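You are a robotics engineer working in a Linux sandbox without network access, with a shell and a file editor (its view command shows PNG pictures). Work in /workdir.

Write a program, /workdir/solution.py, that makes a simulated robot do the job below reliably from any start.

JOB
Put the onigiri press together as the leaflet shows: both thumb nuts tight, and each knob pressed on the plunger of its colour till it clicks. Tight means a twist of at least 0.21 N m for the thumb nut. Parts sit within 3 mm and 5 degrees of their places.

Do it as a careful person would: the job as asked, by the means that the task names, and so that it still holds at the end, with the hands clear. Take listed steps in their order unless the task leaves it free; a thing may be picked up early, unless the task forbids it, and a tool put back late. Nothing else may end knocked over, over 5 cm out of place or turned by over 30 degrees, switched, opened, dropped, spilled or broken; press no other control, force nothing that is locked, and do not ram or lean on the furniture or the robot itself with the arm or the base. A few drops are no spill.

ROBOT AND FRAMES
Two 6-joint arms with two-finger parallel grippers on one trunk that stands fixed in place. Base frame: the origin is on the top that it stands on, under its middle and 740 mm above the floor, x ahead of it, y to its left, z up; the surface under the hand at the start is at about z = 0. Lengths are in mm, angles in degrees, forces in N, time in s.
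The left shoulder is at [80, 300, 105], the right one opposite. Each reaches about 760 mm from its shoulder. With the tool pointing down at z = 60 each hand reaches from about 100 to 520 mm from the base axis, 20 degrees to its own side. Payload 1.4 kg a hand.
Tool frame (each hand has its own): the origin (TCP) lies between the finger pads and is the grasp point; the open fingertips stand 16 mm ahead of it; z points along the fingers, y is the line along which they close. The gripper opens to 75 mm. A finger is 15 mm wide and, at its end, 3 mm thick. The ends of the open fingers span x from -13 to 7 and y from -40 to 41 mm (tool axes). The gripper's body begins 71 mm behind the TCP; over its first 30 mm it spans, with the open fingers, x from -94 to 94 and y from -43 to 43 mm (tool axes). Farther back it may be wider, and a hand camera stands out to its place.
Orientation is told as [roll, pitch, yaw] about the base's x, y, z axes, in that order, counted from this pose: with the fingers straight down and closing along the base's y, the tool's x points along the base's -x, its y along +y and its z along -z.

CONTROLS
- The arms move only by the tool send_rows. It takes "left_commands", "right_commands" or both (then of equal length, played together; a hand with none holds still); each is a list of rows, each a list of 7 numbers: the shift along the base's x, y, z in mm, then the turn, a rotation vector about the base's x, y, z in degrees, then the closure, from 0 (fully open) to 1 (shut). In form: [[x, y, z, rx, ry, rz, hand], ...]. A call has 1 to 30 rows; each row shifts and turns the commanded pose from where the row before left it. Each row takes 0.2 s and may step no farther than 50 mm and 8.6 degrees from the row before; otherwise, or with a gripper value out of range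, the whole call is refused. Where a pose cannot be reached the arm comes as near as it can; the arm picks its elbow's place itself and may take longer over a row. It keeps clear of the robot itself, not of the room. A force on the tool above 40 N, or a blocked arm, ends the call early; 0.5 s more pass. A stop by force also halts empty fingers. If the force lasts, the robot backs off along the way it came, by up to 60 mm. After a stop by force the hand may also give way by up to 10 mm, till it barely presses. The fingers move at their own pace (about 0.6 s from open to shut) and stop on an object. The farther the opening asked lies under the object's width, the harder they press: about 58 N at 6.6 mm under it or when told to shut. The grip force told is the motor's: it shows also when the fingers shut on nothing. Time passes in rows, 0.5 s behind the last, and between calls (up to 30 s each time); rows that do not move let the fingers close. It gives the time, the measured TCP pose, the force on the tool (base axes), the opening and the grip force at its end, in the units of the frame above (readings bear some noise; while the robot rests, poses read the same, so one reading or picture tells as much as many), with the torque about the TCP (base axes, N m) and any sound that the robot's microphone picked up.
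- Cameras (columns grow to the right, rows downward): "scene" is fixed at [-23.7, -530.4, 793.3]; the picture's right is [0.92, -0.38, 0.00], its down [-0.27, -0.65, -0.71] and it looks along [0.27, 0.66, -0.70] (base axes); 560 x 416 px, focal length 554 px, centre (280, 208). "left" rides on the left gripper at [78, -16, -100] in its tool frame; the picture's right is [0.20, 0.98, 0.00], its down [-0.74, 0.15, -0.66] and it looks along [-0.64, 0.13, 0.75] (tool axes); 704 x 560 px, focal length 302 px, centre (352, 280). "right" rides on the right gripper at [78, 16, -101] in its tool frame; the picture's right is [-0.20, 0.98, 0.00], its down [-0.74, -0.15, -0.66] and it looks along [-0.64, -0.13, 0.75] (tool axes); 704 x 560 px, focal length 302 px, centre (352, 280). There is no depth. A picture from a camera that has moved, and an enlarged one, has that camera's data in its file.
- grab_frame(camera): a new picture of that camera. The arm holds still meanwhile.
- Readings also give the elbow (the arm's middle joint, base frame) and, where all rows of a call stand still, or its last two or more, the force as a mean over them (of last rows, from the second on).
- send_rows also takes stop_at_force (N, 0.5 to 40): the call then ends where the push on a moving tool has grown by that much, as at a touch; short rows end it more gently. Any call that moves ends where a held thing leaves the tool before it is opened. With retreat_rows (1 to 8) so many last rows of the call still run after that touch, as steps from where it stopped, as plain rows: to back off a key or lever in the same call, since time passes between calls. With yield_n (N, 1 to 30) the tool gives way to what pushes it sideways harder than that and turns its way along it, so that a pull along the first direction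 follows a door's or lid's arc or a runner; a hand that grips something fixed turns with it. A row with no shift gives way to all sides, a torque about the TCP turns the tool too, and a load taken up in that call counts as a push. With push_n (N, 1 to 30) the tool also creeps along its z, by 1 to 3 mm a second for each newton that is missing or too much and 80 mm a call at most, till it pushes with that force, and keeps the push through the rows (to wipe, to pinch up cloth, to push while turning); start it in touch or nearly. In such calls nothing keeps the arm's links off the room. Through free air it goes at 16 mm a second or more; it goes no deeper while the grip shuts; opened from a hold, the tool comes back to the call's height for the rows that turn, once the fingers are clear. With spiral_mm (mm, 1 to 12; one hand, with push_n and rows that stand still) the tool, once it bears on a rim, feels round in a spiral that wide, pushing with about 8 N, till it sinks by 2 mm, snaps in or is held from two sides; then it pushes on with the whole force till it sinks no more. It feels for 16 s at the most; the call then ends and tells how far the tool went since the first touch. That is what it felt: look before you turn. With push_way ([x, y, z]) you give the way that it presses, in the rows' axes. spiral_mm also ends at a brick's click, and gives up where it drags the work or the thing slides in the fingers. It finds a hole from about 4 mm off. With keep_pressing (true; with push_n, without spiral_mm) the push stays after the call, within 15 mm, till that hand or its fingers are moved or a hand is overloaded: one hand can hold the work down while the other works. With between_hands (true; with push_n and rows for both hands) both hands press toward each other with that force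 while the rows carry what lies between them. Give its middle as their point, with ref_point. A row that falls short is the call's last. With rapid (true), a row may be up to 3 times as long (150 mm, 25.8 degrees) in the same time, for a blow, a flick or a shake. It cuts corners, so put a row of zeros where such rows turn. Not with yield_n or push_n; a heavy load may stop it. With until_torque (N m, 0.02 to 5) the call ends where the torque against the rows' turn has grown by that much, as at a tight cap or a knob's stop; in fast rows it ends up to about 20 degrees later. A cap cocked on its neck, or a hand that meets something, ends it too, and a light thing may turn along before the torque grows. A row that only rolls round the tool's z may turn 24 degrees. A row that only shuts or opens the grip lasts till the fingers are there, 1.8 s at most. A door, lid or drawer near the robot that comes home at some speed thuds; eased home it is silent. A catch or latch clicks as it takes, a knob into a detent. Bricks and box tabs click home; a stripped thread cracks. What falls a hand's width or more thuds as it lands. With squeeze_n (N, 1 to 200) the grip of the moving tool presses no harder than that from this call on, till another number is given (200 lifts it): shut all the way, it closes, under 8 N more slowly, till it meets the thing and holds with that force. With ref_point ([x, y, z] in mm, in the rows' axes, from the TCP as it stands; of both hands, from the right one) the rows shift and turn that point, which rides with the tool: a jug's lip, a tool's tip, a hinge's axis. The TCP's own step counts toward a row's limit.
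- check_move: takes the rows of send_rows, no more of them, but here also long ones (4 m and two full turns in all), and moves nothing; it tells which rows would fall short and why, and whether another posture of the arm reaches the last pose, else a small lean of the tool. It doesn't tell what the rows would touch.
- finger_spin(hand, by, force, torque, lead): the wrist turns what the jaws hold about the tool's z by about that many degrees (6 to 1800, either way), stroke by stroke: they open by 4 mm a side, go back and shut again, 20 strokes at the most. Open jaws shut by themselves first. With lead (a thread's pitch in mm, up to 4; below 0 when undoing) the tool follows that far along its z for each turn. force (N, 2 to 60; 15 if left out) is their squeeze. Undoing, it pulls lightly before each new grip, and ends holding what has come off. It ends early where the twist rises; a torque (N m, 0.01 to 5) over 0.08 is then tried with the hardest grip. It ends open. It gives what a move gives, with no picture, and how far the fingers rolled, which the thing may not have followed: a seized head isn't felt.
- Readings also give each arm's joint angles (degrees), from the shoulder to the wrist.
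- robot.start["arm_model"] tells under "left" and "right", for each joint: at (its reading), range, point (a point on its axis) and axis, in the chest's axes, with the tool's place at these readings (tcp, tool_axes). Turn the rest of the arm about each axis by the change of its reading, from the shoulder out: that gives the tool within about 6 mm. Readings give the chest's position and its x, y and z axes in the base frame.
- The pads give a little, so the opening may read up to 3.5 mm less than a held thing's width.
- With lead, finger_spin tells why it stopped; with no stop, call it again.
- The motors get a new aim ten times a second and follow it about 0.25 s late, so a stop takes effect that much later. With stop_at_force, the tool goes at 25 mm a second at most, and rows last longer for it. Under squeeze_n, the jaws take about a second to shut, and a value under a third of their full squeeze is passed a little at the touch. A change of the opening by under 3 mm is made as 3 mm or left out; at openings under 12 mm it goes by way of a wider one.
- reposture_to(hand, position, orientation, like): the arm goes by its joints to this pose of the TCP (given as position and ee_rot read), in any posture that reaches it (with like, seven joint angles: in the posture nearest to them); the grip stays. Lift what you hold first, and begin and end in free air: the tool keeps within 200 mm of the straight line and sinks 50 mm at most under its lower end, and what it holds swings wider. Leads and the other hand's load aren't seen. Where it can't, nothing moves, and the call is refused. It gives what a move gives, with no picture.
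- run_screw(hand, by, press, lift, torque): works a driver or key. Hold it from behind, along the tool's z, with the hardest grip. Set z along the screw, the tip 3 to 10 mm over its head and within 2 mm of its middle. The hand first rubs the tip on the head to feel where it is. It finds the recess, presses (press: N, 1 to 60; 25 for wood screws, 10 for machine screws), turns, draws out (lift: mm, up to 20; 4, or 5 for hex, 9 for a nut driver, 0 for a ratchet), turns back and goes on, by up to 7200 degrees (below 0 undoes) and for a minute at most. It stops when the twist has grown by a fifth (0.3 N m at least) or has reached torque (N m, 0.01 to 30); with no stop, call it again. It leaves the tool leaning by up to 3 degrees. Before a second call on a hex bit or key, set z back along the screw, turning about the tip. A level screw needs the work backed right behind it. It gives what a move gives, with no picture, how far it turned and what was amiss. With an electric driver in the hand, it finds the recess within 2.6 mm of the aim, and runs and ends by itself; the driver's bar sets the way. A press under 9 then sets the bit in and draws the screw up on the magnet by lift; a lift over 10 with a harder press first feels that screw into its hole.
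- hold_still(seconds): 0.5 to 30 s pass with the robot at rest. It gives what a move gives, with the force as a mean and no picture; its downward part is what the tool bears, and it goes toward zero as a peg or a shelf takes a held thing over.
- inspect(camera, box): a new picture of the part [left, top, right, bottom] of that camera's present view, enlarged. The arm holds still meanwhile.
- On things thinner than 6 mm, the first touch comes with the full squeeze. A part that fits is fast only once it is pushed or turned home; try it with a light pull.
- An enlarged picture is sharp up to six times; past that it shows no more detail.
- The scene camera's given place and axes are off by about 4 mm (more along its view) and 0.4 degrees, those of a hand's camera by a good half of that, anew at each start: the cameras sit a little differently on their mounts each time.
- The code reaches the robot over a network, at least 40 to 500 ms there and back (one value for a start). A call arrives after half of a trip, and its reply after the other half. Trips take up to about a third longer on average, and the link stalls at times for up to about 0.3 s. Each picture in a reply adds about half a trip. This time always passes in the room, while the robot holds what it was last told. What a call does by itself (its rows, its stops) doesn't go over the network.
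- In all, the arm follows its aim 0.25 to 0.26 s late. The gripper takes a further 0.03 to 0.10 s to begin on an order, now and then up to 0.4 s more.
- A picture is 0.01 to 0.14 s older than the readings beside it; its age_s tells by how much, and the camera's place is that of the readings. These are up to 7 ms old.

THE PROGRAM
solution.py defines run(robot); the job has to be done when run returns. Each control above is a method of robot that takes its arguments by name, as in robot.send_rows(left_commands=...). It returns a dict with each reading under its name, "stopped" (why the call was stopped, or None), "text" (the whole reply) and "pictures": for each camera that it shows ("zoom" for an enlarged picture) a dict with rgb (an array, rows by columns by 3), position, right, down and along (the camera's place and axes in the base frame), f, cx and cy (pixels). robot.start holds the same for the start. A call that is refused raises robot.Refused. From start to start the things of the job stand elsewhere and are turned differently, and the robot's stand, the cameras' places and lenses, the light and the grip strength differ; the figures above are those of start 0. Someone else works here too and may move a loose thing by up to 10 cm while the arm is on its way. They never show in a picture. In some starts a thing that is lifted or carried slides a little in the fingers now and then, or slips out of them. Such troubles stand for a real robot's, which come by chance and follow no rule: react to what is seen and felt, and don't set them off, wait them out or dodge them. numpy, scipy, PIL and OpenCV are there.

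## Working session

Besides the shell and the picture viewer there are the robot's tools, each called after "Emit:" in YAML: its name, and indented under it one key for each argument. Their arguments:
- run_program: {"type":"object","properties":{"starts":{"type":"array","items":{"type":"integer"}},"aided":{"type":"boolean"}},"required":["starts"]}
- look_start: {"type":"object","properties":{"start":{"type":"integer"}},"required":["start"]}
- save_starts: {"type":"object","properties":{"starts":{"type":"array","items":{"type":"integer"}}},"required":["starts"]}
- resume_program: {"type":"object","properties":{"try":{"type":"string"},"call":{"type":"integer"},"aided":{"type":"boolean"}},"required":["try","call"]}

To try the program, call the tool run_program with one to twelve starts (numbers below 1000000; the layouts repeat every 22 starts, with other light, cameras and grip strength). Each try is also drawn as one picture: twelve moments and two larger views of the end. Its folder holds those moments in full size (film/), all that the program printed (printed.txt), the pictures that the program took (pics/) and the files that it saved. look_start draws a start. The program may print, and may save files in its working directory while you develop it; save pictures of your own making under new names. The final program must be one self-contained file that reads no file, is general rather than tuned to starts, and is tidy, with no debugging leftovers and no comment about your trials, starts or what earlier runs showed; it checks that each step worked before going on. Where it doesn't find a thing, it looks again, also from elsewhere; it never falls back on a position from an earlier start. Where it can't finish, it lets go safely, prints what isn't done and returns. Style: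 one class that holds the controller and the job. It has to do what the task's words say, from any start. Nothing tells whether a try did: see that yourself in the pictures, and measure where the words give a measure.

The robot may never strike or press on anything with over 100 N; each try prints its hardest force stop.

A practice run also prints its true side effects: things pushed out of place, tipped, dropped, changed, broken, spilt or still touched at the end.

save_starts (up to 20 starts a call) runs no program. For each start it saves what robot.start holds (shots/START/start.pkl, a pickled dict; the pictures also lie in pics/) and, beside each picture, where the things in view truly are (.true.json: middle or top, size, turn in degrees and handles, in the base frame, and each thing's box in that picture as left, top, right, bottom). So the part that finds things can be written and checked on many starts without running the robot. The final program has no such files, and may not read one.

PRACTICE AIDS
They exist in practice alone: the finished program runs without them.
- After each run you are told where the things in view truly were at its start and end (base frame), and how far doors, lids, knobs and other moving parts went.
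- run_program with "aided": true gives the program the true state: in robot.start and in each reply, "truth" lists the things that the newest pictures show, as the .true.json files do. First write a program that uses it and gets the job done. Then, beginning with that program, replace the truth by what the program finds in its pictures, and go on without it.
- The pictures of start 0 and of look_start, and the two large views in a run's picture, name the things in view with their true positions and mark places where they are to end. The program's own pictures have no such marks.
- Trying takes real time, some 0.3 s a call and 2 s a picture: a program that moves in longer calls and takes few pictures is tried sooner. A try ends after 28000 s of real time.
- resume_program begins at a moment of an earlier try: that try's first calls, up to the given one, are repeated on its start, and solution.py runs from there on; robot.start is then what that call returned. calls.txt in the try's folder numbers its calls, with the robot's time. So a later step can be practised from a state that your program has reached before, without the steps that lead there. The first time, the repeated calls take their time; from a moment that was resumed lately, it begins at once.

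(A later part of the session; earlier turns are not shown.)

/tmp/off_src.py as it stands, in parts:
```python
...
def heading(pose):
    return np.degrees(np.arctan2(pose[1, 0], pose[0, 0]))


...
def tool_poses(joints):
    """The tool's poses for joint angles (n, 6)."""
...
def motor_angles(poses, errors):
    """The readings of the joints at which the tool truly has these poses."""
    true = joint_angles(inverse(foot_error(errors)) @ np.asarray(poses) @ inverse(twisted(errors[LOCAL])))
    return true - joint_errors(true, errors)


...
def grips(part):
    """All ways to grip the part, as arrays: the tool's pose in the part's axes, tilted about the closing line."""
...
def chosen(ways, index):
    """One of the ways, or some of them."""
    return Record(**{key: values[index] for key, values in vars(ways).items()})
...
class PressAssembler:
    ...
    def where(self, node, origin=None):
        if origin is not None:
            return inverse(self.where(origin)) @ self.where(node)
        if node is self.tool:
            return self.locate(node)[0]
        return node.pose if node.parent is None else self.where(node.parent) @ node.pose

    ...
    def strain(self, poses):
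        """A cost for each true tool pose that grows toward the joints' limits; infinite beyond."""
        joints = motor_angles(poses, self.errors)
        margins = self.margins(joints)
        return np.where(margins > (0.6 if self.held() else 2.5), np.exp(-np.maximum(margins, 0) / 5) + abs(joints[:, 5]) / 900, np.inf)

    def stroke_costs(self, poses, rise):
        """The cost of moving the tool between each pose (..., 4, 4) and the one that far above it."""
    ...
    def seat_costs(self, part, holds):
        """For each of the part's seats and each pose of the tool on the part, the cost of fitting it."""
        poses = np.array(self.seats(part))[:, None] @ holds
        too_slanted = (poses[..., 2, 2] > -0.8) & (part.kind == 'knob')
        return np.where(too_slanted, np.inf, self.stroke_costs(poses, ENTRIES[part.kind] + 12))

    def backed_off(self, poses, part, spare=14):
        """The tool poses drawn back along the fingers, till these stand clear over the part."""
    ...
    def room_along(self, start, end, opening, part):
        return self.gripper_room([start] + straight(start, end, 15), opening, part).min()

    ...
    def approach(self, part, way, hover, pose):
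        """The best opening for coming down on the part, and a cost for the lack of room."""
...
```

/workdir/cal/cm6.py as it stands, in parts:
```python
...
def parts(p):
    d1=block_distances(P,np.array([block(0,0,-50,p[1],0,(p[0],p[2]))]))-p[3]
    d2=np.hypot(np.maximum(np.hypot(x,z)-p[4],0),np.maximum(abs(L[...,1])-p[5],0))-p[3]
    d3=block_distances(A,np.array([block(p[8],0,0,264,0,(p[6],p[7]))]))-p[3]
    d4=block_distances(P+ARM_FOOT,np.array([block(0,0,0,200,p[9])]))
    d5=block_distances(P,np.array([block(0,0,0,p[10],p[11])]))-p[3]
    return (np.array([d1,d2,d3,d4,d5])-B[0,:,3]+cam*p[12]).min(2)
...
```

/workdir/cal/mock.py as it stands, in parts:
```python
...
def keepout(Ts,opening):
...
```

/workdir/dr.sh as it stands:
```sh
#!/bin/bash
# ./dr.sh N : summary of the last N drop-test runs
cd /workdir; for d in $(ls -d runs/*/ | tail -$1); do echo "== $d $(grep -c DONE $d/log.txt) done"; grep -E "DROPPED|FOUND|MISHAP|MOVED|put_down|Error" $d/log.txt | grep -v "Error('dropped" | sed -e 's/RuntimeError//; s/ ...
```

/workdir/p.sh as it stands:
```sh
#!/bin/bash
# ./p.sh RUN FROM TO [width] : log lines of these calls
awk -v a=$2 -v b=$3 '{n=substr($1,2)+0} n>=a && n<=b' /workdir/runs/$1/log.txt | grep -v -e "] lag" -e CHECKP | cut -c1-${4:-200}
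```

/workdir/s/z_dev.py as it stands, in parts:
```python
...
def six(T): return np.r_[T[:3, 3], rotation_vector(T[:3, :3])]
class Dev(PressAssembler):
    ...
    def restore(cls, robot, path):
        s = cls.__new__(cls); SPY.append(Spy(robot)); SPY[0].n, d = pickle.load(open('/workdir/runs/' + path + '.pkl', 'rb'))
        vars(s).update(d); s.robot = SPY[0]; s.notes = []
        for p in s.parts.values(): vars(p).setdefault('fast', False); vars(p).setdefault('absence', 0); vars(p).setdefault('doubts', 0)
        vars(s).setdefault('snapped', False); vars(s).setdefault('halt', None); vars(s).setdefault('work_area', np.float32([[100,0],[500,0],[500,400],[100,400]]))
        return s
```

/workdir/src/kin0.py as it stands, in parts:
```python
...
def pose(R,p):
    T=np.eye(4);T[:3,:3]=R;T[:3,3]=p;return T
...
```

Emit:
run_program:
  starts: [213,215,218,219,220,221,222,223]
  aided: true

```text
start 213: the program ran to its end; ended at 875 s after 651 calls; force stops 0; side effects: none; picture: runs/042_start213/film.png
truly, at the start (base frame, mm): onigiri press base middle [338.0, 345.0, 57.0], turned -88.0 degrees; mould plate middle [460.0, 371.0, 9.0], turned -98.0 degrees; heart ring middle [224.0, 569.0, 18.0], turned -33.0 degrees; heart plunger middle [102.0, 150.0, 45.0], turned 8.0 degrees; triangle ring middle [225.0, 331.0, 18.0], turned -99.0 degrees; triangle plunger middle [509.0, 187.0, 45.0], turned 177.0 degrees; round ring middle [372.0, 129.0, 18.0], turned -56.0 degrees; round plunger middle [181.0, 220.0, 45.0], turned 118.0 degrees; guide bar middle [540.0, 370.0, 6.0], turned -91.0 degrees; pink knob middle [136.0, 482.0, 15.0], turned 4.0 degrees; yellow knob middle [470.0, 507.0, 15.0], turned 94.0 degrees; green knob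 middle [317.0, 519.0, 15.0], turned 8.0 degrees; thumb nut middle [163.0, 423.0, 9.0], turned -162.0 degrees; thumb nut middle [466.0, 567.0, 9.0], turned -28.0 degrees; bento box middle [370.0, -225.0, 23.0], turned -90.0 degrees; folded blue t-shirt middle [205.0, 759.0, 30.0], turned -89.0 degrees
truly, at the end (base frame, mm): onigiri press base middle [337.0, 345.0, 57.0], turned -88.0 degrees; mould plate middle [337.0, 346.0, 29.0], turned -88.0 degrees; heart ring middle [336.0, 409.0, 49.0], turned -88.0 degrees; heart plunger middle [336.0, 408.0, 82.0], turned -88.0 degrees; triangle ring middle [334.0, 350.0, 49.0], turned 32.0 degrees; triangle plunger middle [334.0, 342.0, 82.0], turned 151.0 degrees; round ring middle [338.0, 283.0, 49.0], turned 54.0 degrees; round plunger middle [339.0, 283.0, 82.0], turned 113.0 degrees; guide bar middle [337.0, 345.0, 97.0], turned -88.0 degrees; pink knob middle [337.0, 408.0, 128.0], turned -55.0 degrees; yellow knob middle [336.0, 346.0, 128.0], turned 63.0 degrees; green knob middle [339.0, 283.0, 128.0], turned 167.0 degrees; thumb nut middle [341.0, 230.0, 111.0], turned 68.0 degrees; thumb nut middle [334.0, 461.0, 111.0], turned -69.0 degrees; bento box middle [370.0, -225.0, 23.0], turned -90.0 degrees; bento lid middle [500.0, -225.0, 20.0], turned -92.0 degrees
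Trying again, as the press is not where it was.
Trying again, as dropped.
END [] cpu 61

start 215: the program ran to its end; ended at 1314 s after 785 calls; force stops 0; side effects: none; picture: runs/042_start215/film.png
truly, at the start (base frame, mm): onigiri press base middle [356.0, 252.0, 57.0], turned -92.0 degrees; mould plate middle [475.0, 213.0, 9.0], turned -92.0 degrees; heart ring middle [229.0, 188.0, 18.0], turned 175.0 degrees; heart plunger middle [323.0, 43.0, 45.0], turned 148.0 degrees; triangle ring middle [151.0, -31.0, 18.0], turned 62.0 degrees; triangle plunger middle [234.0, 291.0, 45.0], turned -167.0 degrees; round ring middle [209.0, 103.0, 18.0], turned 155.0 degrees; round plunger middle [489.0, 9.0, 45.0], turned 3.0 degrees; guide bar middle [540.0, 220.0, 6.0], turned -91.0 degrees; pink knob middle [260.0, 372.0, 15.0], turned -93.0 degrees; yellow knob middle [167.0, 306.0, 15.0], turned 55.0 degrees; green knob middle [536.0, 443.0, 15.0], turned 172.0 degrees; thumb nut middle [461.0, 367.0, 9.0], turned -148.0 degrees; thumb nut middle [274.0, 454.0, 9.0], turned 17.0 degrees; bento box middle [370.0, -375.0, 23.0], turned -90.0 degrees; green divider middle [320.0, -225.0, 25.0], turned -90.0 degrees
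truly, at the end (base frame, mm): onigiri press base middle [356.0, 252.0, 57.0], turned -92.0 degrees; mould plate middle [355.0, 252.0, 29.0], turned -92.0 degrees; heart ring middle [357.0, 314.0, 49.0], turned -92.0 degrees; heart plunger middle [357.0, 314.0, 82.0], turned -92.0 degrees; triangle ring middle [353.0, 256.0, 49.0], turned 28.0 degrees; triangle plunger middle [352.0, 248.0, 82.0], turned 148.0 degrees; round ring middle [352.0, 189.0, 49.0], turned -74.0 degrees; round plunger middle [352.0, 189.0, 82.0], turned 17.0 degrees; guide bar middle [355.0, 252.0, 97.0], turned -92.0 degrees; pink knob middle [357.0, 314.0, 128.0], turned -137.0 degrees; yellow knob middle [354.0, 251.0, 128.0], turned -111.0 degrees; green knob middle [352.0, 189.0, 128.0], turned 138.0 degrees; thumb nut middle [360.0, 368.0, 111.0], turned -73.0 degrees; thumb nut middle [351.0, 136.0, 111.0], turned -65.0 degrees; pink band middle [240.0, -340.0, 50.0], turned -90.0 degrees; bento box middle [370.0, -375.0, 23.0], turned -90.0 degrees
Trying again, as the press is not where it was.
Trying again, as dropped.
Trying again, as dropped.
Trying again, as dropped.
END [] cpu 96

start 218: the program ran to its end; ended at 1427 s after 1121 calls; force stops 1, the hardest at 40 N; side effects: none; picture: runs/042_start218/film.png
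truly, at the start (base frame, mm): onigiri press base middle [345.0, 168.0, 57.0], turned -93.0 degrees; mould plate middle [461.0, 152.0, 9.0], turned -82.0 degrees; heart ring middle [168.0, 334.0, 18.0], turned -120.0 degrees; heart plunger middle [223.0, 214.0, 45.0], turned 128.0 degrees; triangle ring middle [222.0, 18.0, 18.0], turned 137.0 degrees; triangle plunger middle [522.0, -37.0, 45.0], turned -89.0 degrees; round ring middle [169.0, -99.0, 18.0], turned 126.0 degrees; round plunger middle [392.0, -82.0, 45.0], turned -90.0 degrees; guide bar middle [541.0, 192.0, 6.0], turned -91.0 degrees; pink knob middle [237.0, 377.0, 15.0], turned -72.0 degrees; yellow knob middle [514.0, 365.0, 15.0], turned -102.0 degrees; green knob middle [246.0, 295.0, 15.0], turned -98.0 degrees; thumb nut middle [435.0, 320.0, 9.0], turned 83.0 degrees; green divider middle [320.0, -275.0, 25.0], turned -90.0 degrees; green divider middle [320.0, -235.0, 25.0], turned -90.0 degrees; upper bento tier middle [455.0, -215.0, 26.0], turned -87.0 degrees
truly, at the end (base frame, mm): onigiri press base middle [345.0, 168.0, 57.0], turned -93.0 degrees; mould plate middle [345.0, 169.0, 29.0], turned -93.0 degrees; heart ring middle [349.0, 232.0, 49.0], turned -93.0 degrees; heart plunger middle [348.0, 232.0, 82.0], turned -92.0 degrees; triangle ring middle [344.0, 165.0, 49.0], turned 146.0 degrees; triangle plunger middle [345.0, 164.0, 82.0], turned 146.0 degrees; round ring middle [343.0, 106.0, 49.0], turned -105.0 degrees; round plunger middle [343.0, 106.0, 82.0], turned -82.0 degrees; guide bar middle [346.0, 168.0, 97.0], turned -93.0 degrees; pink knob middle [349.0, 232.0, 128.0], turned -118.0 degrees; yellow knob middle [347.0, 167.0, 128.0], turned -135.0 degrees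; green knob middle [343.0, 106.0, 128.0], turned -140.0 degrees; thumb nut middle [351.0, 284.0, 111.0], turned 113.0 degrees; thumb nut middle [339.0, 53.0, 111.0], turned -22.0 degrees; pink band middle [240.0, -390.0, 50.0], turned -90.0 degrees; bento box middle [370.0, -425.0, 23.0], turned -90.0 degrees
Trying again, as dropped.
Trying again, as dropped.
Trying again, as dropped.
Trying again, as the press is not where it was.
Trying again, as dropped.
END [] cpu 170

start 219: the program ran to its end; ended at 1682 s after 1157 calls; force stops 0; side effects: none; picture: runs/042_start219/film.png
truly, at the start (base frame, mm): onigiri press base middle [367.0, 483.0, 57.0], turned -91.0 degrees; mould plate middle [467.0, 501.0, 9.0], turned -92.0 degrees; heart ring middle [243.0, 537.0, 18.0], turned -7.0 degrees; heart plunger middle [261.0, 635.0, 45.0], turned 150.0 degrees; triangle ring middle [210.0, 329.0, 18.0], turned 101.0 degrees; triangle plunger middle [416.0, 265.0, 45.0], turned 108.0 degrees; round ring middle [327.0, 237.0, 18.0], turned 83.0 degrees; round plunger middle [127.0, 367.0, 45.0], turned 99.0 degrees; guide bar middle [540.0, 470.0, 6.0], turned -91.0 degrees; pink knob middle [112.0, 525.0, 15.0], turned 33.0 degrees; yellow knob middle [493.0, 670.0, 15.0], turned 62.0 degrees; green knob middle [414.0, 670.0, 15.0], turned -129.0 degrees; thumb nut middle [258.0, 420.0, 9.0], turned -171.0 degrees; thumb nut middle [91.0, 660.0, 9.0], turned 164.0 degrees; bento box middle [370.0, -125.0, 23.0], turned -90.0 degrees; bento lid middle [500.0, -125.0, 20.0], turned -92.0 degrees
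truly, at the end (base frame, mm): onigiri press base middle [367.0, 483.0, 57.0], turned -91.0 degrees; mould plate middle [368.0, 483.0, 29.0], turned -91.0 degrees; heart ring middle [368.0, 547.0, 49.0], turned -91.0 degrees; heart plunger middle [368.0, 547.0, 82.0], turned -91.0 degrees; triangle ring middle [365.0, 479.0, 49.0], turned 149.0 degrees; triangle plunger middle [364.0, 479.0, 82.0], turned 149.0 degrees; round ring middle [366.0, 420.0, 49.0], turned -160.0 degrees; round plunger middle [366.0, 420.0, 82.0], turned -67.0 degrees; guide bar middle [367.0, 483.0, 97.0], turned -91.0 degrees; pink knob middle [112.0, 525.0, 15.0], turned 33.0 degrees; yellow knob middle [493.0, 670.0, 15.0], turned 62.0 degrees; green knob middle [414.0, 670.0, 15.0], turned -129.0 degrees; thumb nut middle [125.0, 408.0, 9.0], turned -64.0 degrees; thumb nut middle [369.0, 599.0, 111.0], turned 69.0 degrees; bento box middle [370.0, -125.0, 23.0], turned -90.0 degrees; bento lid middle [500.0, -125.0, 20.0], turned -92.0 degrees
Trying again, as there is no way to grip the round plunger.
Trying again, as there is no way to grip the round plunger.
Trying again, as there is no way to grip the round plunger.
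Trying again, as dropped.
Trying again, as dropped.
Trying again, as the second thumb nut is not to be found.
Trying again, as the second thumb nut is not to be found.
Trying again, as the second thumb nut is not to be found.
Trying again, as the second thumb nut is not to be found.
Trying again, as the second thumb nut is not to be found.
Trying again, as the second thumb nut is not to be found.
Trying again, as the second thumb nut is not to be found.
Trying again, as the second thumb nut is not to be found.
Trying again, as the second thumb nut is not to be found.
END ['second thumb nut', 'pink knob', 'yellow knob', 'green knob'] cpu 339

start 220: the program ran to its end; ended at 1276 s after 1029 calls; force stops 1, the hardest at 40 N; side effects: none; picture: runs/042_start220/film.png
truly, at the start (base frame, mm): onigiri press base middle [350.0, 170.0, 57.0], turned -90.0 degrees; mould plate middle [466.0, 161.0, 9.0], turned -90.0 degrees; heart ring middle [191.0, 306.0, 18.0], turned 64.0 degrees; heart plunger middle [236.0, 131.0, 45.0], turned -85.0 degrees; triangle ring middle [384.0, 364.0, 18.0], turned 90.0 degrees; triangle plunger middle [257.0, -39.0, 45.0], turned -96.0 degrees; round ring middle [449.0, -56.0, 18.0], turned 137.0 degrees; round plunger middle [353.0, -85.0, 45.0], turned 124.0 degrees; guide bar middle [532.0, 115.0, 6.0], turned -92.0 degrees; pink knob middle [158.0, 206.0, 15.0], turned -42.0 degrees; yellow knob middle [243.0, 209.0, 15.0], turned 163.0 degrees; green knob middle [338.0, -13.0, 15.0], turned 94.0 degrees; thumb nut middle [462.0, 291.0, 9.0], turned -92.0 degrees; thumb nut middle [478.0, 348.0, 9.0], turned 67.0 degrees; green divider middle [320.0, -275.0, 25.0], turned -90.0 degrees; green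 divider middle [320.0, -235.0, 25.0], turned -90.0 degrees
truly, at the end (base frame, mm): onigiri press base middle [350.0, 170.0, 57.0], turned -90.0 degrees; mould plate middle [350.0, 170.0, 29.0], turned -90.0 degrees; heart ring middle [349.0, 232.0, 49.0], turned -90.0 degrees; heart plunger middle [349.0, 232.0, 82.0], turned -89.0 degrees; triangle ring middle [349.0, 174.0, 49.0], turned 30.0 degrees; triangle plunger middle [355.0, 170.0, 82.0], turned -88.0 degrees; round ring middle [351.0, 107.0, 49.0], turned 120.0 degrees; round plunger middle [350.0, 107.0, 82.0], turned 153.0 degrees; guide bar middle [350.0, 170.0, 97.0], turned -90.0 degrees; pink knob middle [349.0, 232.0, 128.0], turned -53.0 degrees; yellow knob middle [351.0, 170.0, 128.0], turned 131.0 degrees; green knob middle [350.0, 107.0, 128.0], turned 131.0 degrees; thumb nut middle [350.0, 286.0, 111.0], turned 68.0 degrees; thumb nut middle [350.0, 54.0, 111.0], turned 26.0 degrees; pink band middle [240.0, -390.0, 50.0], turned -90.0 degrees; bento box middle [370.0, -425.0, 23.0], turned -90.0 degrees
Trying again, as dropped.
Trying again, as dropped.
Trying again, as dropped.
Trying again, as dropped.
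Trying again, as dropped.
Trying again, as dropped.
END [] cpu 156

start 221: the program ran to its end; ended at 308 s after 219 calls; force stops 0; side effects: none; picture: runs/042_start221/film.png
truly, at the start (base frame, mm): onigiri press base middle [256.0, 129.0, 57.0], turned -94.0 degrees; mould plate middle [404.0, 135.0, 9.0], turned -88.0 degrees; heart ring middle [110.0, 169.0, 18.0], turned 117.0 degrees; heart plunger middle [163.0, -55.0, 45.0], turned 8.0 degrees; triangle ring middle [93.0, 37.0, 18.0], turned 11.0 degrees; triangle plunger middle [296.0, -105.0, 45.0], turned 114.0 degrees; round ring middle [429.0, -131.0, 18.0], turned 81.0 degrees; round plunger middle [398.0, -35.0, 45.0], turned 71.0 degrees; guide bar middle [489.0, 144.0, 6.0], turned 91.0 degrees; pink knob middle [282.0, 338.0, 15.0], turned 60.0 degrees; yellow knob middle [160.0, 252.0, 15.0], turned -112.0 degrees; green knob middle [170.0, 311.0, 15.0], turned 162.0 degrees; thumb nut middle [351.0, 325.0, 9.0], turned 0.0 degrees; thumb nut middle [454.0, 333.0, 9.0], turned 32.0 degrees; upper bento tier middle [405.0, -265.0, 26.0], turned -87.0 degrees; green divider middle [270.0, -285.0, 25.0], turned -90.0 degrees
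truly, at the end (base frame, mm): onigiri press base middle [256.0, 129.0, 57.0], turned -94.0 degrees; mould plate middle [401.0, 162.0, 9.0], turned -90.0 degrees; heart ring middle [110.0, 169.0, 18.0], turned 117.0 degrees; heart plunger middle [163.0, -55.0, 45.0], turned 8.0 degrees; triangle ring middle [93.0, 37.0, 18.0], turned 11.0 degrees; triangle plunger middle [296.0, -105.0, 45.0], turned 114.0 degrees; round plunger middle [398.0, -35.0, 45.0], turned 71.0 degrees; guide bar middle [489.0, 144.0, 6.0], turned 91.0 degrees; pink knob middle [282.0, 338.0, 15.0], turned 60.0 degrees; yellow knob middle [160.0, 252.0, 15.0], turned -112.0 degrees; green knob middle [170.0, 311.0, 15.0], turned 162.0 degrees; thumb nut middle [351.0, 325.0, 9.0], turned 0.0 degrees; thumb nut middle [454.0, 333.0, 9.0], turned 32.0 degrees; pink band middle [190.0, -440.0, 50.0], turned -90.0 degrees; bento box middle [320.0, -475.0, 23.0], turned -90.0 degrees; green divider middle [270.0, -325.0, 25.0], turned -90.0 degrees
Trying again, as the arm is held back.
Trying again, as the arm is held back.
Trying again, as the arm is held back.
Trying again, as the arm is held back.
Trying again, as the arm is held back.
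Trying again, as the arm is held back.
Trying again, as the arm is held back.
Trying again, as the arm is held back.
Trying again, as the arm is held back.
Trying again, as the arm is held back.
END ['mould plate', 'heart ring', 'triangle ring', 'round ring', 'heart plunger', 'triangle plunger', 'round plunger', 'guide bar', 'first thumb nut', 'second thumb nut', 'pink knob', 'yellow knob', 'green knob'] cpu 26

start 222: the program ran to its end; ended at 1562 s after 1233 calls; force stops 3, the hardest at 53 N; side effects: none; picture: runs/042_start222/film.png
truly, at the start (base frame, mm): onigiri press base middle [283.0, 172.0, 57.0], turned -90.0 degrees; mould plate middle [395.0, 146.0, 9.0], turned -84.0 degrees; heart ring middle [94.0, -11.0, 18.0], turned 75.0 degrees; heart plunger middle [323.0, -74.0, 45.0], turned -158.0 degrees; triangle ring middle [152.0, 191.0, 18.0], turned 71.0 degrees; triangle plunger middle [169.0, 66.0, 45.0], turned -72.0 degrees; round ring middle [223.0, -79.0, 18.0], turned -136.0 degrees; round plunger middle [373.0, -2.0, 45.0], turned -19.0 degrees; guide bar middle [473.0, 80.0, 6.0], turned -91.0 degrees; pink knob middle [378.0, 398.0, 15.0], turned 65.0 degrees; yellow knob middle [227.0, 375.0, 15.0], turned 119.0 degrees; green knob middle [194.0, 280.0, 15.0], turned 102.0 degrees; thumb nut middle [474.0, 397.0, 9.0], turned 18.0 degrees; thumb nut middle [413.0, 333.0, 9.0], turned -44.0 degrees; upper bento tier middle [405.0, -215.0, 26.0], turned -87.0 degrees; bento lid middle [450.0, -425.0, 20.0], turned -92.0 degrees
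truly, at the end (base frame, mm): onigiri press base middle [278.0, 169.0, 57.0], turned -88.0 degrees; mould plate middle [279.0, 169.0, 29.0], turned -87.0 degrees; heart ring middle [275.0, 232.0, 49.0], turned -87.0 degrees; heart plunger middle [275.0, 231.0, 82.0], turned -88.0 degrees; triangle ring middle [276.0, 172.0, 49.0], turned 32.0 degrees; triangle plunger middle [282.0, 170.0, 82.0], turned -88.0 degrees; round ring middle [282.0, 106.0, 49.0], turned -131.0 degrees; round plunger middle [282.0, 106.0, 82.0], turned -17.0 degrees; guide bar middle [278.0, 168.0, 97.0], turned -88.0 degrees; pink knob middle [275.0, 231.0, 128.0], turned 25.0 degrees; yellow knob middle [278.0, 169.0, 128.0], turned 46.0 degrees; green knob middle [282.0, 106.0, 128.0], turned 29.0 degrees; thumb nut middle [283.0, 53.0, 111.0], turned -65.0 degrees; thumb nut middle [273.0, 285.0, 111.0], turned -106.0 degrees; pink band middle [190.0, -390.0, 50.0], turned -90.0 degrees; bento box middle [320.0, -425.0, 23.0], turned -90.0 degrees
Trying again, as dropped.
Trying again, as the mould plate is in doubt.
Trying again, as the mould plate cannot be lined up.
Trying again, as the triangle ring is in doubt.
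Trying again, as the triangle ring is in doubt.
Trying again, as the triangle ring is in doubt.
Trying again, as dropped.
END [] cpu 157

start 223: the program ran to its end; ended at 3375 s after 2069 calls; force stops 0; side effects: none; picture: runs/042_start223/film.png
truly, at the start (base frame, mm): onigiri press base middle [326.0, 270.0, 57.0], turned -91.0 degrees; mould plate middle [420.0, 260.0, 9.0], turned -89.0 degrees; heart ring middle [345.0, 483.0, 18.0], turned 91.0 degrees; heart plunger middle [185.0, 194.0, 45.0], turned -44.0 degrees; triangle ring middle [232.0, 308.0, 18.0], turned -101.0 degrees; triangle plunger middle [246.0, 1.0, 45.0], turned -25.0 degrees; round ring middle [151.0, 97.0, 18.0], turned -132.0 degrees; round plunger middle [455.0, 94.0, 45.0], turned -86.0 degrees; guide bar middle [527.0, 230.0, 6.0], turned -95.0 degrees; pink knob middle [212.0, 381.0, 15.0], turned 165.0 degrees; yellow knob middle [420.0, 447.0, 15.0], turned 8.0 degrees; green knob middle [145.0, 297.0, 15.0], turned 121.0 degrees; thumb nut middle [470.0, 396.0, 9.0], turned -95.0 degrees; folded blue t-shirt middle [205.0, 659.0, 30.0], turned -89.0 degrees; folded blue t-shirt middle [211.0, 665.0, 10.0], turned -91.0 degrees; bento box middle [370.0, -325.0, 23.0], turned -90.0 degrees
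truly, at the end (base frame, mm): onigiri press base middle [326.0, 270.0, 57.0], turned -91.0 degrees; mould plate middle [326.0, 269.0, 29.0], turned -91.0 degrees; heart ring middle [328.0, 333.0, 49.0], turned -92.0 degrees; heart plunger middle [327.0, 334.0, 82.0], turned -92.0 degrees; triangle ring middle [324.0, 273.0, 49.0], turned 29.0 degrees; triangle plunger middle [324.0, 273.0, 82.0], turned 29.0 degrees; round ring middle [325.0, 206.0, 49.0], turned 8.0 degrees; round plunger middle [324.0, 206.0, 82.0], turned -57.0 degrees; guide bar middle [327.0, 270.0, 97.0], turned 89.0 degrees; pink knob middle [212.0, 381.0, 15.0], turned 165.0 degrees; yellow knob middle [426.0, 453.0, 15.0], turned 1.0 degrees; green knob middle [145.0, 297.0, 15.0], turned 121.0 degrees; thumb nut middle [133.0, 420.0, 9.0], turned 21.0 degrees; thumb nut middle [219.0, 11.0, 14.0], turned -148.0 degrees; pink band middle [240.0, -290.0, 50.0], turned -90.0 degrees; bento box middle [370.0, -325.0, 23.0], turned -90.0 degrees
Trying again, as dropped.
Trying again, as dropped.
Trying again, as dropped.
Trying again, as the guide bar is not to be found.
Trying again, as the round plunger is not to be found.
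Trying again, as the triangle plunger is not to be found.
Trying again, as the heart plunger is not to be found.
Trying again, as the round ring is not to be found.
Trying again, as the triangle ring is not to be found.
Trying again, as the mould plate is not to be found.
Trying again, as the mould plate is not to be found.
Trying again, as the mould plate is not to be found.
Trying again, as the mould plate is not to be found.
END ['mould plate', 'heart ring', 'triangle ring', 'round ring', 'heart plunger', 'triangle plunger', 'round plunger', 'guide bar', 'first thumb nut', 'second thumb nut', 'pink knob', 'yellow knob', 'green knob'] cpu 847
```

```bash
cd /workdir; grep -v CHECKP runs/042_start221/log.txt | awk '{n=substr($1,2)+0} n>=20 && n<=85' | cut -c1-190 | head -70
```

```text
[21 t44]   look x1.4 0.1s moupla q0.88 v0.8; guibar q0.93 v0.3
[25 t50] grip mould plate 55.4 56.0
[27 t52]   look x1.3 0.1s guibar q0.93 v0.4; moupla q0.83 v0.6
[27 t52] hold [-0.17 -0.03  0.21 -0.05 -0.24  0.01]
[28 t56] lag [-0.31  1.54 -3.05 -0.79 -0.92 -0.22]
[29 t56]   look x1.0 0.2s guibar q0.92 v0.7; heaplu q0.95 v0.9; tririn q0.90 v1.0; rouplu q0.91 v0.9; moupla q0.89 v0.6
[30 t58] lag [-7.19  1.3  24.81  1.37  0.21  0.03]
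[31 t59] lag [-7.1   1.51 24.92  1.37  0.21  0.03]
[32 t61] lag [-7.1   1.51 24.92  1.37  0.21  0.03]
[33 t62] MISHAP RuntimeError('the arm is held back') | come_to_rest:1320 < travel:1305 < travel:2292 < carry:1795 < fit:1958 < fit:2276 < step:2165 < assemble:2178
[36 t64]   look x1.3 0.2s guibar q0.88 v0.5; moupla! q0.17 v0.6
[37 t67] lag [  4.36  -1.39 -29.06  -1.71  -0.95  -0.05]
[38 t68] lag [  4.36  -1.38 -29.16  -1.71  -0.95  -0.05]
[39 t69] lag [  4.45  -1.38 -29.17  -1.71  -0.95  -0.05]
[40 t70] MISHAP RuntimeError('the arm is held back') | come_to_rest:1320 < travel:1305 < travel:2292 < fit:1955 < fit:2276 < step:2165 < assemble:2178
[43 t73]   look x1.3 0.2s guibar q0.89 v0.6; heaplu q0.95 v0.9; tririn q0.94 v0.3; rouplu q0.92 v0.9; moupla! q0.17 v0.6
[43 t73] put_down mould plate [404.98 144.97   0.39  -0.24  -0.08 -90.  ] 0.23
[44 t78] lag [-0.81  0.8  23.16  1.46  0.36  0.09]
[45 t79] lag [-0.95  0.9  23.26  1.46  0.26  0.09]
[46 t80] lag [-0.95  0.9  23.16  1.46  0.26 -0.01]
[47 t81] MISHAP RuntimeError('the arm is held back') | come_to_rest:1320 < travel:1305 < travel:2292 < carry:1795 < put_down:1862 < recover:2134 < assemble:2177
[50 t84]   look x1.3 0.2s guibar q0.94 v0.4 c0.6; moupla! q0.20 v0.6
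[50 t84] put_down mould plate [404.98 144.97   0.4   -0.24  -0.08 -90.  ] 0.23
[51 t86] lag [-3.77  1.53 -4.45  0.17 -1.6  -0.19]
[52 t86]   look x1.0 0.2s bas! q0.11 v0.3; guibar q0.93 v0.4; heaplu q0.97 v0.5; moupla q0.92 v0.6
[58 t94]    < send_rows stopped in row 5 (left hand): the force on the tool changed by as much as was asked; the commanded pose now lies on the row's line, as far along as the tool got 
[58 t94] lowered [ 1.99 -0.49  1.41 -0.3  -0.42  0.05] [-1.7, 0.4, 0.7] stopped in row 5 (left hand): the force on the tool changed by as much as was asked; the commanded pose now lies on th
[61 t98]   look x1.3 0.1s moupla q0.89 v0.8; guibar q0.91 v0.4 s7 c0.6
[61 t98] plan mould plate 0 75 2.21
[62 t100] lag [ 1.32 -0.62 -4.6  -0.53 -0.08 -0.1 ]
[63 t100]   look x1.0 0.2s bas! q0.12 v0.5; moupla q0.91 v1.0; guibar q0.94 v0.7; heaplu q0.94 v1.0; rouplu q0.80 v0.5
[64 t103] lag [ 1.25  0.45  4.08  0.3   0.15 -0.2 ]
[65 t103]   look x1.5 0.1s moupla q0.89 v1.0; guibar q0.92 v0.4
[69 t106]   look x1.4 0.1s moupla q0.86 v0.8; guibar q0.90 v0.3 c0.6
[76 t116] grip mould plate 55.4 56.0
[78 t117]   look x1.3 0.1s guibar q0.92 v0.4; moupla q0.82 v0.6
[78 t117] hold [ 0.46 -0.05  1.43  0.02 -0.03 -0.12]
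[79 t121] lag [-2.3  -0.86 -3.42 -0.79 -0.13 -0.19]
[80 t121]   look x1.0 0.2s guibar q0.92 v0.8; heaplu q0.94 v0.9; tririn q0.92 v1.0; rouplu q0.92 v0.8; moupla q0.90 v0.6
[81 t123] lag [-5.38 -1.03 24.59  1.58  1.11  0.36]
[82 t124] lag [-5.48 -1.04 24.69  1.58  1.11  0.36]
[83 t126] lag [-5.48 -1.03 24.59  1.58  1.11  0.36]
[84 t127] MISHAP RuntimeError('the arm is held back') | come_to_rest:1320 < travel:1305 < travel:2292 < carry:1795 < fit:1958 < fit:2276 < step:2165 < assemble:2178
```

View /workdir/runs/042_start221/film.png

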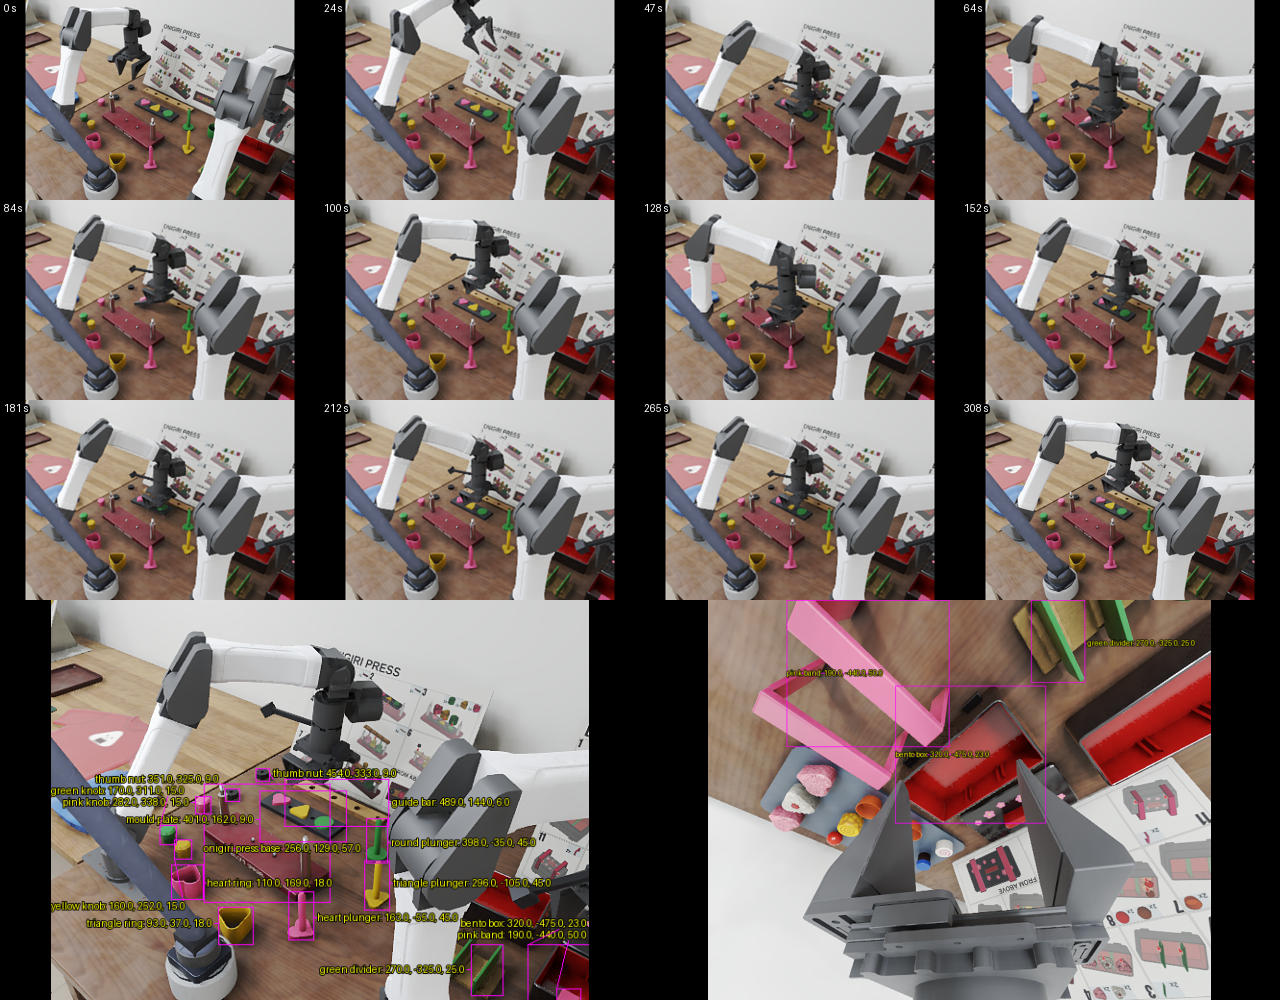

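```bash
cd /workdir; grep MOVED runs/042_start221/log.txt; ./dr.sh 1 150 45
```

```text
[11 t29] MOVED base [ -9.55 -61.91]
== runs/042_start223/ 8 done
[115 t179] MOVED triangle ring [ 16.55 -58.48]
[266 t352] DROPPED round plunger 0.75 [330.74 192.93 126.79]
[280 t378] FOUND round plunger (([457.65, 178.34, 12.17]), 103) [[464.0, 182.0, 13.0]]
[293 t393] put_down round plunger [ 226.19 116.12 24.17 -46.36 -112.26 91.23] 101.73
[324 t431] FOUND round plunger (([192.72, 83.62, 10.82]), 101) [[202.0, 87.0, 13.0]]
[342 t451] put_down round plunger [273.6 66.5 7.54 22.45 2.95 73.63] 21.1
[399 t522] DROPPED guide bar 0.69 [316.13 270.05 154.95]
[424 t563] FOUND guide bar (([468.23, 267.05, 5.5 ]), 0) [[475.0, 271.0, 6.0]]
[450 t598] MOVED first thumb nut [64.15 40.25]
[450 t598] MOVED base [-43.93 -5.63]
[468 t621] DROPPED first thumb nut 0.57 [324.18 384.1 125.67]
[500 t682] FOUND first thumb nut (([405.28, 386.23, 14.08]), 90) [[133.0, 420.0, 9.0], [412.0, 389.0, 14.0]]
[526 t726] FOUND first thumb nut (([407.34, 382.67, 14.2 ]), 90) [[133.0, 420.0, 9.0], [414.0, 386.0, 14.0]]
[539 t744] put_down first thumb nut [214.5 2.21 14.53 -31.22 -92.18 -63.47] 90.64
[726 t1073] NOTFOUND guide bar False [[327.0, 270.0, 97.0]]
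[726 t1073] MISHAP ('the guide bar is not to be found') 
[889 t1365] NOTFOUND round plunger False [[324.0, 206.0, 82.0]]
[889 t1365] MISHAP ('the round plunger is not to be found') 
[1032 t1581] NOTFOUND triangle plunger False [[324.0, 273.0, 82.0]]
[1032 t1581] MISHAP ('the triangle plunger is not to be found') 
[1149 t1771] NOTFOUND heart plunger False [[327.0, 334.0, 82.0]]
[1149 t1771] MISHAP ('the heart plunger is not to be found') 
[1300 t2054] NOTFOUND round ring False [[325.0, 206.0, 49.0]]
[1300 t2054] MISHAP ('the round ring is not to be found') 
[1394 t2223] NOTFOUND triangle ring False [[324.0, 273.0, 49.0]]
[1394 t2223] MISHAP ('the triangle ring is not to be found') 
[1584 t2514] NOTFOUND mould plate False [[326.0, 269.0, 29.0]]
[1584 t2514] MISHAP ('the mould plate is not to be found') 
[1762 t2816] NOTFOUND mould plate False [[326.0, 269.0, 29.0]]
[1762 t2816] MISHAP ('the mould plate is not to be found') 
[1922 t3106] NOTFOUND mould plate False [[326.0, 269.0, 29.0]]
[1922 t3106] MISHAP ('the mould plate is not to be found') 
[2066 t3369] NOTFOUND mould plate False [[326.0, 269.0, 29.0]]
[2066 t3369] MISHAP ('the mould plate is not to be found') 
```

```bash
cd /workdir; grep -E "DROPPED|FOUND|MISHAP|MOVED|put_down|Error|examined|DONE" runs/042_start219/log.txt | sed -e 's/RuntimeError//; s/array//; s/| .*//; s/  */ /g' | cut -c1-140 | head -50
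```

```text
[52 t79] DONE mould plate wall 104
[104 t131] DONE heart ring wall 171
[104 t131] MOVED triangle ring [ 25.49 -55.13]
[155 t177] DONE triangle ring wall 234
[181 t212] DONE round ring wall 276
[207 t248] DONE heart plunger wall 323
[236 t282] DONE triangle plunger wall 369
[258 t293] MISHAP ('there is no way to grip the round plunger') 
[287 t311] MISHAP ('there is no way to grip the round plunger') 
[315 t328] MISHAP ('there is no way to grip the round plunger') 
[355 t368] DONE round plunger wall 458
[355 t368] MOVED guide bar [ 39.54 -50.91]
[380 t406] DROPPED guide bar 0.34 [495.24 494.1 127.26]
[380 t406] MISHAP ('dropped') 
[391 t426] examined guide bar [535.76 471.76 0.88 0.75 -0.68 -84.14] 0.92 0.86
[394 t432] FOUND guide bar (([535.84, 471.74, 5.5 ]), 0) [[537.0, 471.0, 6.0]]
[429 t470] DONE guide bar wall 573
[550 t649] DONE first thumb nut wall 883
[567 t668] DROPPED second thumb nut 0.96 [362.33 367.38 133.72]
[567 t668] MISHAP ('dropped') 
[603 t727] examined second thumb nut [532.17 -18.82 102.02 -4.26 -39.85 73.39] 37.27 -0.03
[615 t743] examined second thumb nut [ 79.26 282.18 42.76 -41.34 -63.18 -84.23] 67.69 0.11
[629 t774] examined second thumb nut [ 391.35 -150.5 66.58 -4.92 -0.38 -89.93] 4.44 -0.03
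[637 t790] examined second thumb nut [458.29 -6.5 85.1 76.15 -22.68 24.33] 78.72 0.25
[649 t812] examined second thumb nut [ 83.5 291.39 19.31 19.9 120.44 9.82] 121.8 0.14
[651 t819] NOTFOUND second thumb nut False [[369.0, 599.0, 111.0]]
[651 t819] MISHAP ('the second thumb nut is not to be found') 
[667 t835] examined second thumb nut [ 73.23 292.23 45.79 -10.19 23.44 -45.68] 24.88 0.15
[695 t885] examined second thumb nut [381.62 -35.52 7.59 42.62 37.82 -38.33] 55.81 -0.03
[709 t907] examined second thumb nut [ 70.83 289.09 1.24 116.62 82.53 54.83] 130.43 0.25
[721 t938] NOTFOUND second thumb nut False [[125.0, 408.0, 9.0], [369.0, 599.0, 111.0]]
[721 t938] MISHAP ('the second thumb nut is not to be found') 
[761 t1005] examined second thumb nut [ 85.65 281.58 16.07 -161.93 -30.39 46.21] 147.46 0.13
[765 t1018] NOTFOUND second thumb nut False [[125.0, 408.0, 9.0], [369.0, 599.0, 111.0]]
[765 t1018] MISHAP ('the second thumb nut is not to be found') 
[789 t1058] examined second thumb nut [ 88.33 272.74 72.98 33.81 -90.91 -113.83] 77.48 0.14
[813 t1095] examined second thumb nut [ 23.53 6.45 53.68 8.95 -47.73 -19.55] 48.31 0.19
[825 t1116] examined second thumb nut [ 88.54 272.12 42.43 -38.85 28.06 -167.74] 31.85 0.14
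[837 t1141] NOTFOUND second thumb nut False [[369.0, 599.0, 111.0]]
[837 t1141] MISHAP ('the second thumb nut is not to be found') 
[859 t1173] examined second thumb nut [ 254.66 -22.04 7.11 63.43 50.33 -160.39] 53.57 -0.03
[883 t1206] examined second thumb nut [ 82.16 291.56 1.55 -0.14 9.38 -18.22] 9.34 0.15
[895 t1236] NOTFOUND second thumb nut False [[125.0, 408.0, 9.0], [369.0, 599.0, 111.0]]
[895 t1236] MISHAP ('the second thumb nut is not to be found') 
[925 t1284] examined second thumb nut [275.3 54.29 9.43 17.67 23.17 -33.34] 28.72 -0.03
[937 t1307] examined second thumb nut [505.75 82.23 62.75 -31.68 -17.23 74.98] 33.45 -0.0
[950 t1327] examined second thumb nut [327.31 156.16 110.11 3.17 -5.19 -69.33] 5.72 -0.03
[972 t1353] examined second thumb nut [ 61.42 283.9 2.25 5.06 2.38 -172.36] 3.71 0.13
[982 t1368] examined second thumb nut [ 11.29 4.95 68.37 -22.54 31.06 -15.54] 38.25 0.16
[986 t1378] NOTFOUND second thumb nut False [[369.0, 599.0, 111.0]]
```

```bash
cd /workdir; ./p.sh 042_start223 450 470 230 | head -8;  ./p.sh 042_start223 539 575 260 | grep -v spot | head -24; echo; ./p.sh 042_start219 236 330 180 | head -30
```

```text
[450 t598]   look x1.3 0.2s bas q0.87 v0.5 c0.5; guibar q0.86 v0.6; pinkno q0.78 v0.3; rourin q0.65 v0.3; rouplu q0.61 v0.4; grekno q0.85 v1.0; firthunut q0.72 v0.4; secthunut~ q0.71 v1.0 c0.4
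[450 t598] confirm guide bar True [-0.13  0.41  1.02  0.81  0.2  -0.16]
[450 t598] DONE guide bar wall 711
[450 t598] MOVED first thumb nut [64.15 40.25]
[450 t598] MOVED base [-43.93  -5.63]
[450 t598] plan first thumb nut 20 52.64 1.9
[452 t602]   look x1.0 0.1s firthunut! q0.06 v1.0 c0.0; firthunut? q0.68 v0.6
[454 t605]   look x1.0 0.1s yelkno q0.69 v1.0; firthunut? q0.73 v1.0; firthunut? q0.86 v1.0
[539 t744]   look x3.3 0.1s firthunut q0.78 v0.6 s7
[539 t744] hold [ -1.79  -0.86 -11.43   1.03  -2.43  -0.06]
[539 t744] put_down first thumb nut [214.5    2.21  14.53 -31.22 -92.18 -63.47] 90.64
[541 t750]   look x1.0 0.1s firthunut q0.76 v0.6
[544 t754] lowered [ 0.68 -0.26  0.27 -0.04  0.09  0.15] [1.0, -1.1, 3.5] None
[547 t757]   look x3.3 0.1s firthunut q0.91 v1.0
[548 t757]   look x2.7 0.0s 
[552 t761]   look x2.2 0.2s bas! q0.06 v0.3 c0.0; guibar! q0.28 v0.6 c0.0; hearin! q0.11 v0.3 c0.1; heaplu! q0.31 v0.3 c0.2; pinkno q0.84 v0.4 c0.5; tririn! q0.07 v0.4 c0.0; grekno q0.77 v0.4
[556 t764]   look x2.0 0.2s bas! q0.12 v0.4 c0.4; guibar! q0.04 v0.5 c0.0; hearin! q0.30 v0.4 c0.4; tririn! q0.32 v0.3 c0.3; rourin! q0.12 v0.3 c0.3
[560 t768]   look x2.1 0.3s bas! q0.06 v0.5 c0.1; moupla! q0.06 v0.3 c0.0; guibar! q0.32 v0.6 c0.1; hearin! q0.11 v0.5 c0.5; heaplu! q0.07 v0.4 c0.4; tririn! q0.18 v0.6 c0.1; triplu! q0.10 v0.4 c0.2; rourin! q0.08 v0.6 c0.1; rouplu! q0.07 v0.3 c0.0
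[560 t768] confirm heart ring False [-0.82  0.41 -0.08 -0.19 -0.15 -0.13]
[560 t768] plan guide bar 0 56.0 1.03
[563 t772]   look x1.0 0.2s bas! q0.08 v0.3 c0.0; moupla! q0.10 v0.3 c0.1; guibar! q0.23 v0.3 c0.1; heaplu! q0.24 v0.4 c0.3; tririn! q0.11 v0.3 c0.2; grekno q0.85 v0.9
[565 t775]   look x1.3 0.2s bas! q0.12 v0.3 c0.0; guibar! q0.11 v0.6 c0.1; heaplu! q0.09 v0.3 c0.5; tririn! q0.06 v0.4 c0.1; triplu! q0.12 v0.3 c0.0; rourin! q0.04 v0.3 c0.0
[566 t775]   look x1.0 0.2s bas! q0.13 v0.4 c0.0; guibar! q0.13 v0.6 c0.1; heaplu! q0.13 v0.3 c0.4; tririn! q0.09 v0.4 c0.1; triplu! q0.18 v0.3 c0.0; rourin! q0.08 v0.3 c0.0; grekno q0.82 v1.0
[570 t783]   look x1.0 0.3s bas! q0.14 v0.7 c0.1; moupla! q0.13 v0.5 c0.2; heaplu! q0.25 v1.0 c0.4; pinkno q0.76 v1.0; tririn! q0.13 v0.8 c0.2; triplu! q0.23 v0.6 c0.1; yelkno q0.77 v1.0; rourin! q0.13 v0.9 c0.3; rouplu! q0.13 v0.6 c0.1; grekno q0.82 v1.0
[572 t786]   look x1.0 0.3s bas! q0.10 v0.7 c0.0; moupla! q0.39 v0.5 c0.0; heaplu! q0.10 v1.0 c0.0; pinkno q0.70 v1.0 c0.5; tririn! q0.11 v0.8 c0.0; triplu! q0.10 v0.6 c0.0; yelkno q0.86 v0.9; rourin! q0.18 v0.4 c0.2; secthunut? q0.73 v0.3
[574 t788]   look x1.0 0.3s bas! q0.32 v0.7 c0.2; moupla! q0.06 v0.3 c0.2; heaplu! q0.13 v0.5 c0.1; pinkno q0.86 v1.0; tririn! q0.08 v0.7 c0.2; triplu! q0.06 v0.5 c0.0; yelkno q0.80 v1.0; rourin! q0.08 v0.7 c0.2; rouplu! q0.20 v0.6 c0.0; grekno q0.83 v1.0; sec

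[236 t282]   look x3.0 0.3s bas~ q0.49 v0.3; moupla q0.67 v0.3; hearin q0.68 v0.8; heaplu q0.67 v0.4; tririn q0.57 v0.8 s7; triplu q0.83 v0.6; rourin q0.65 v0.5
[236 t282] confirm triangle plunger True [ 0.05  0.98  0.05 -0.29 -0.1  -0.03]
[236 t282] DONE triangle plunger wall 369
[258 t293] MISHAP RuntimeError('there is no way to grip the round plunger') | make_room:1754 < fit:1945 < fit:2276 < step:2165 < assemble:2178
[262 t299]   look x1.0 0.2s bas q0.70 v0.5; guibar q0.86 v1.0; pinkno q0.78 v1.0; tririn q0.63 v0.7; triplu q0.88 v0.4; rourin q0.89 v0.9; secthunut q0.80 v1.0; rouplu? q0.92 v1.0;
[287 t311] MISHAP RuntimeError('there is no way to grip the round plunger') | make_room:1754 < fit:1945 < fit:2276 < step:2165 < assemble:2178
[293 t317]   look x1.0 0.1s pinkno q0.80 v1.0; firthunut q0.68 v1.0; rouplu? q0.81 v1.0; rouplu? q0.79 v1.0
[315 t328] MISHAP RuntimeError('there is no way to grip the round plunger') | make_room:1754 < fit:1945 < fit:2276 < step:2165 < assemble:2178
[321 t333]   look x1.0 0.1s pinkno q0.89 v0.8; secthunut q0.74 v1.0; rouplu? q0.89 v1.0; rouplu? q0.89 v1.0
[328 t335] plan round plunger -5 36.0 6.79
```

```bash
cd /workdir/cal; cat > r2.py <<'E'
from mock import *
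a=restore('042_start219/triangle_plunger')
for p in a.parts.values(): vars(p).setdefault('absence',0)
part=a.parts['round plunger']; print(six(a.where(part)), a.errors)
ways=grips(part); picks=a.where(part)@ways.pose
ok=np.isfinite(a.stroke_costs(picks,8)); ways=chosen(ways,ok); picks=picks[ok]; hov=a.backed_off(picks,part)
ok2=np.isfinite(a.strain(hov)); print(ok.sum(), ok2.sum())
rows=[]
for i in np.flatnonzero(ok2):
    w=chosen(ways,i); op,c=a.approach(part,w,hov[i],picks[i])
    k=keepout(tool_poses(motor_angles([hov[i],picks[i]],a.errors)),max(op,20))
    rows.append((k.min(),w.tilt,heading(picks[i]),op,c,*k,np.isfinite(a.seat_costs(part,w.pose[None])).any(),a.room_along(hov[i],picks[i],20,part),*motor_angles([picks[i]],a.errors)[0]))
rows=np.array(rows); rows=rows[np.argsort(-rows[:,0])]
print(np.isfinite(rows[:,4]).sum()); print(rows[:14].round(0)); print(rows[np.isfinite(rows[:,4])][:10].round(0))
E
python3 r2.py
```

```text
[125.13 367.98   0.3   -0.01   0.08   0.08] [-0.21 -0.02  0.29 -0.56 -0.95 -1.6   0.04 -0.04  0.32 -2.75  0.96 -1.16 -0.05 -0.53  0.01 -0.25 -0.45  0.35  0.04 -0.02  0.04]
426 43
15
[[   9.   -5. -105.   36.    0.   13.    9.    1.   19.  -55.  -26.  140.   71.   90.   22.]
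 [   6.    0. -105.   36.    0.   10.    6.    1.   17.  -53.  -31.  142.   70.   91.   24.]
 [   3.    5. -105.   36.    1.    5.    3.    1.   11.  -50.  -37.  143.   70.   94.   26.]
 [  -0.   -5.  -90.   36.    0.    9.   -0.    1.   23.  -60.  -27.  141.   72.   89.   31.]
 [  -1.   10. -105.   36.    2.    1.   -1.    1.    5.  -46.  -42.  145.   69.   96.   30.]
 [  -3.    0. -180.   36.    0.    6.   -3.    1.   12.  -31.  -32.  142.   71.   91.  -29.]
 [  -5.   15. -105.   36.    4.   -2.   -5.    1.    2.  -42.  -47.  146.   69.   99.   34.]
 [  -5.    0.  -90.   36.    0.    6.   -5.    1.   17.  -57.  -33.  142.   71.   92.   35.]
 [  -5.   -5. -180.   36.    1.   10.   -5.    1.    9.  -28.  -27.  141.   72.   94.  -26.]
 [  -6.   -5. -120.    0.   inf   18.   -6.    1.   -0.  -49.  -25.  139.   71.   91.   12.]
 [  -6.    0.  165.   24.    1.   11.   -6.    1.    9.  -27.  -34.  143.   72.   91.  -41.]
 [  -7.   20. -120.    0.   inf   -2.   -7.    1.  -20.  -39.  -54.  148.   68.   98.   21.]
 [  -7.    5. -180.   36.    1.    3.   -7.    1.    9.  -35.  -37.  143.   71.   89.  -33.]
 [  -8.    0. -120.    0.   inf   15.   -8.    1.   -3.  -48.  -30.  141.   70.   91.   13.]]
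[[   9.   -5. -105.   36.    0.   13.    9.    1.   19.  -55.  -26.  140.   71.   90.   22.]
 [   6.    0. -105.   36.    0.   10.    6.    1.   17.  -53.  -31.  142.   70.   91.   24.]
 [   3.    5. -105.   36.    1.    5.    3.    1.   11.  -50.  -37.  143.   70.   94.   26.]
 [  -0.   -5.  -90.   36.    0.    9.   -0.    1.   23.  -60.  -27.  141.   72.   89.   31.]
 [  -1.   10. -105.   36.    2.    1.   -1.    1.    5.  -46.  -42.  145.   69.   96.   30.]
 [  -3.    0. -180.   36.    0.    6.   -3.    1.   12.  -31.  -32.  142.   71.   91.  -29.]
 [  -5.   15. -105.   36.    4.   -2.   -5.    1.    2.  -42.  -47.  146.   69.   99.   34.]
 [  -5.    0.  -90.   36.    0.    6.   -5.    1.   17.  -57.  -33.  142.   71.   92.   35.]
 [  -5.   -5. -180.   36.    1.   10.   -5.    1.    9.  -28.  -27.  141.   72.   94.  -26.]
 [  -6.    0.  165.   24.    1.   11.   -6.    1.    9.  -27.  -34.  143.   72.   91.  -41.]]
```

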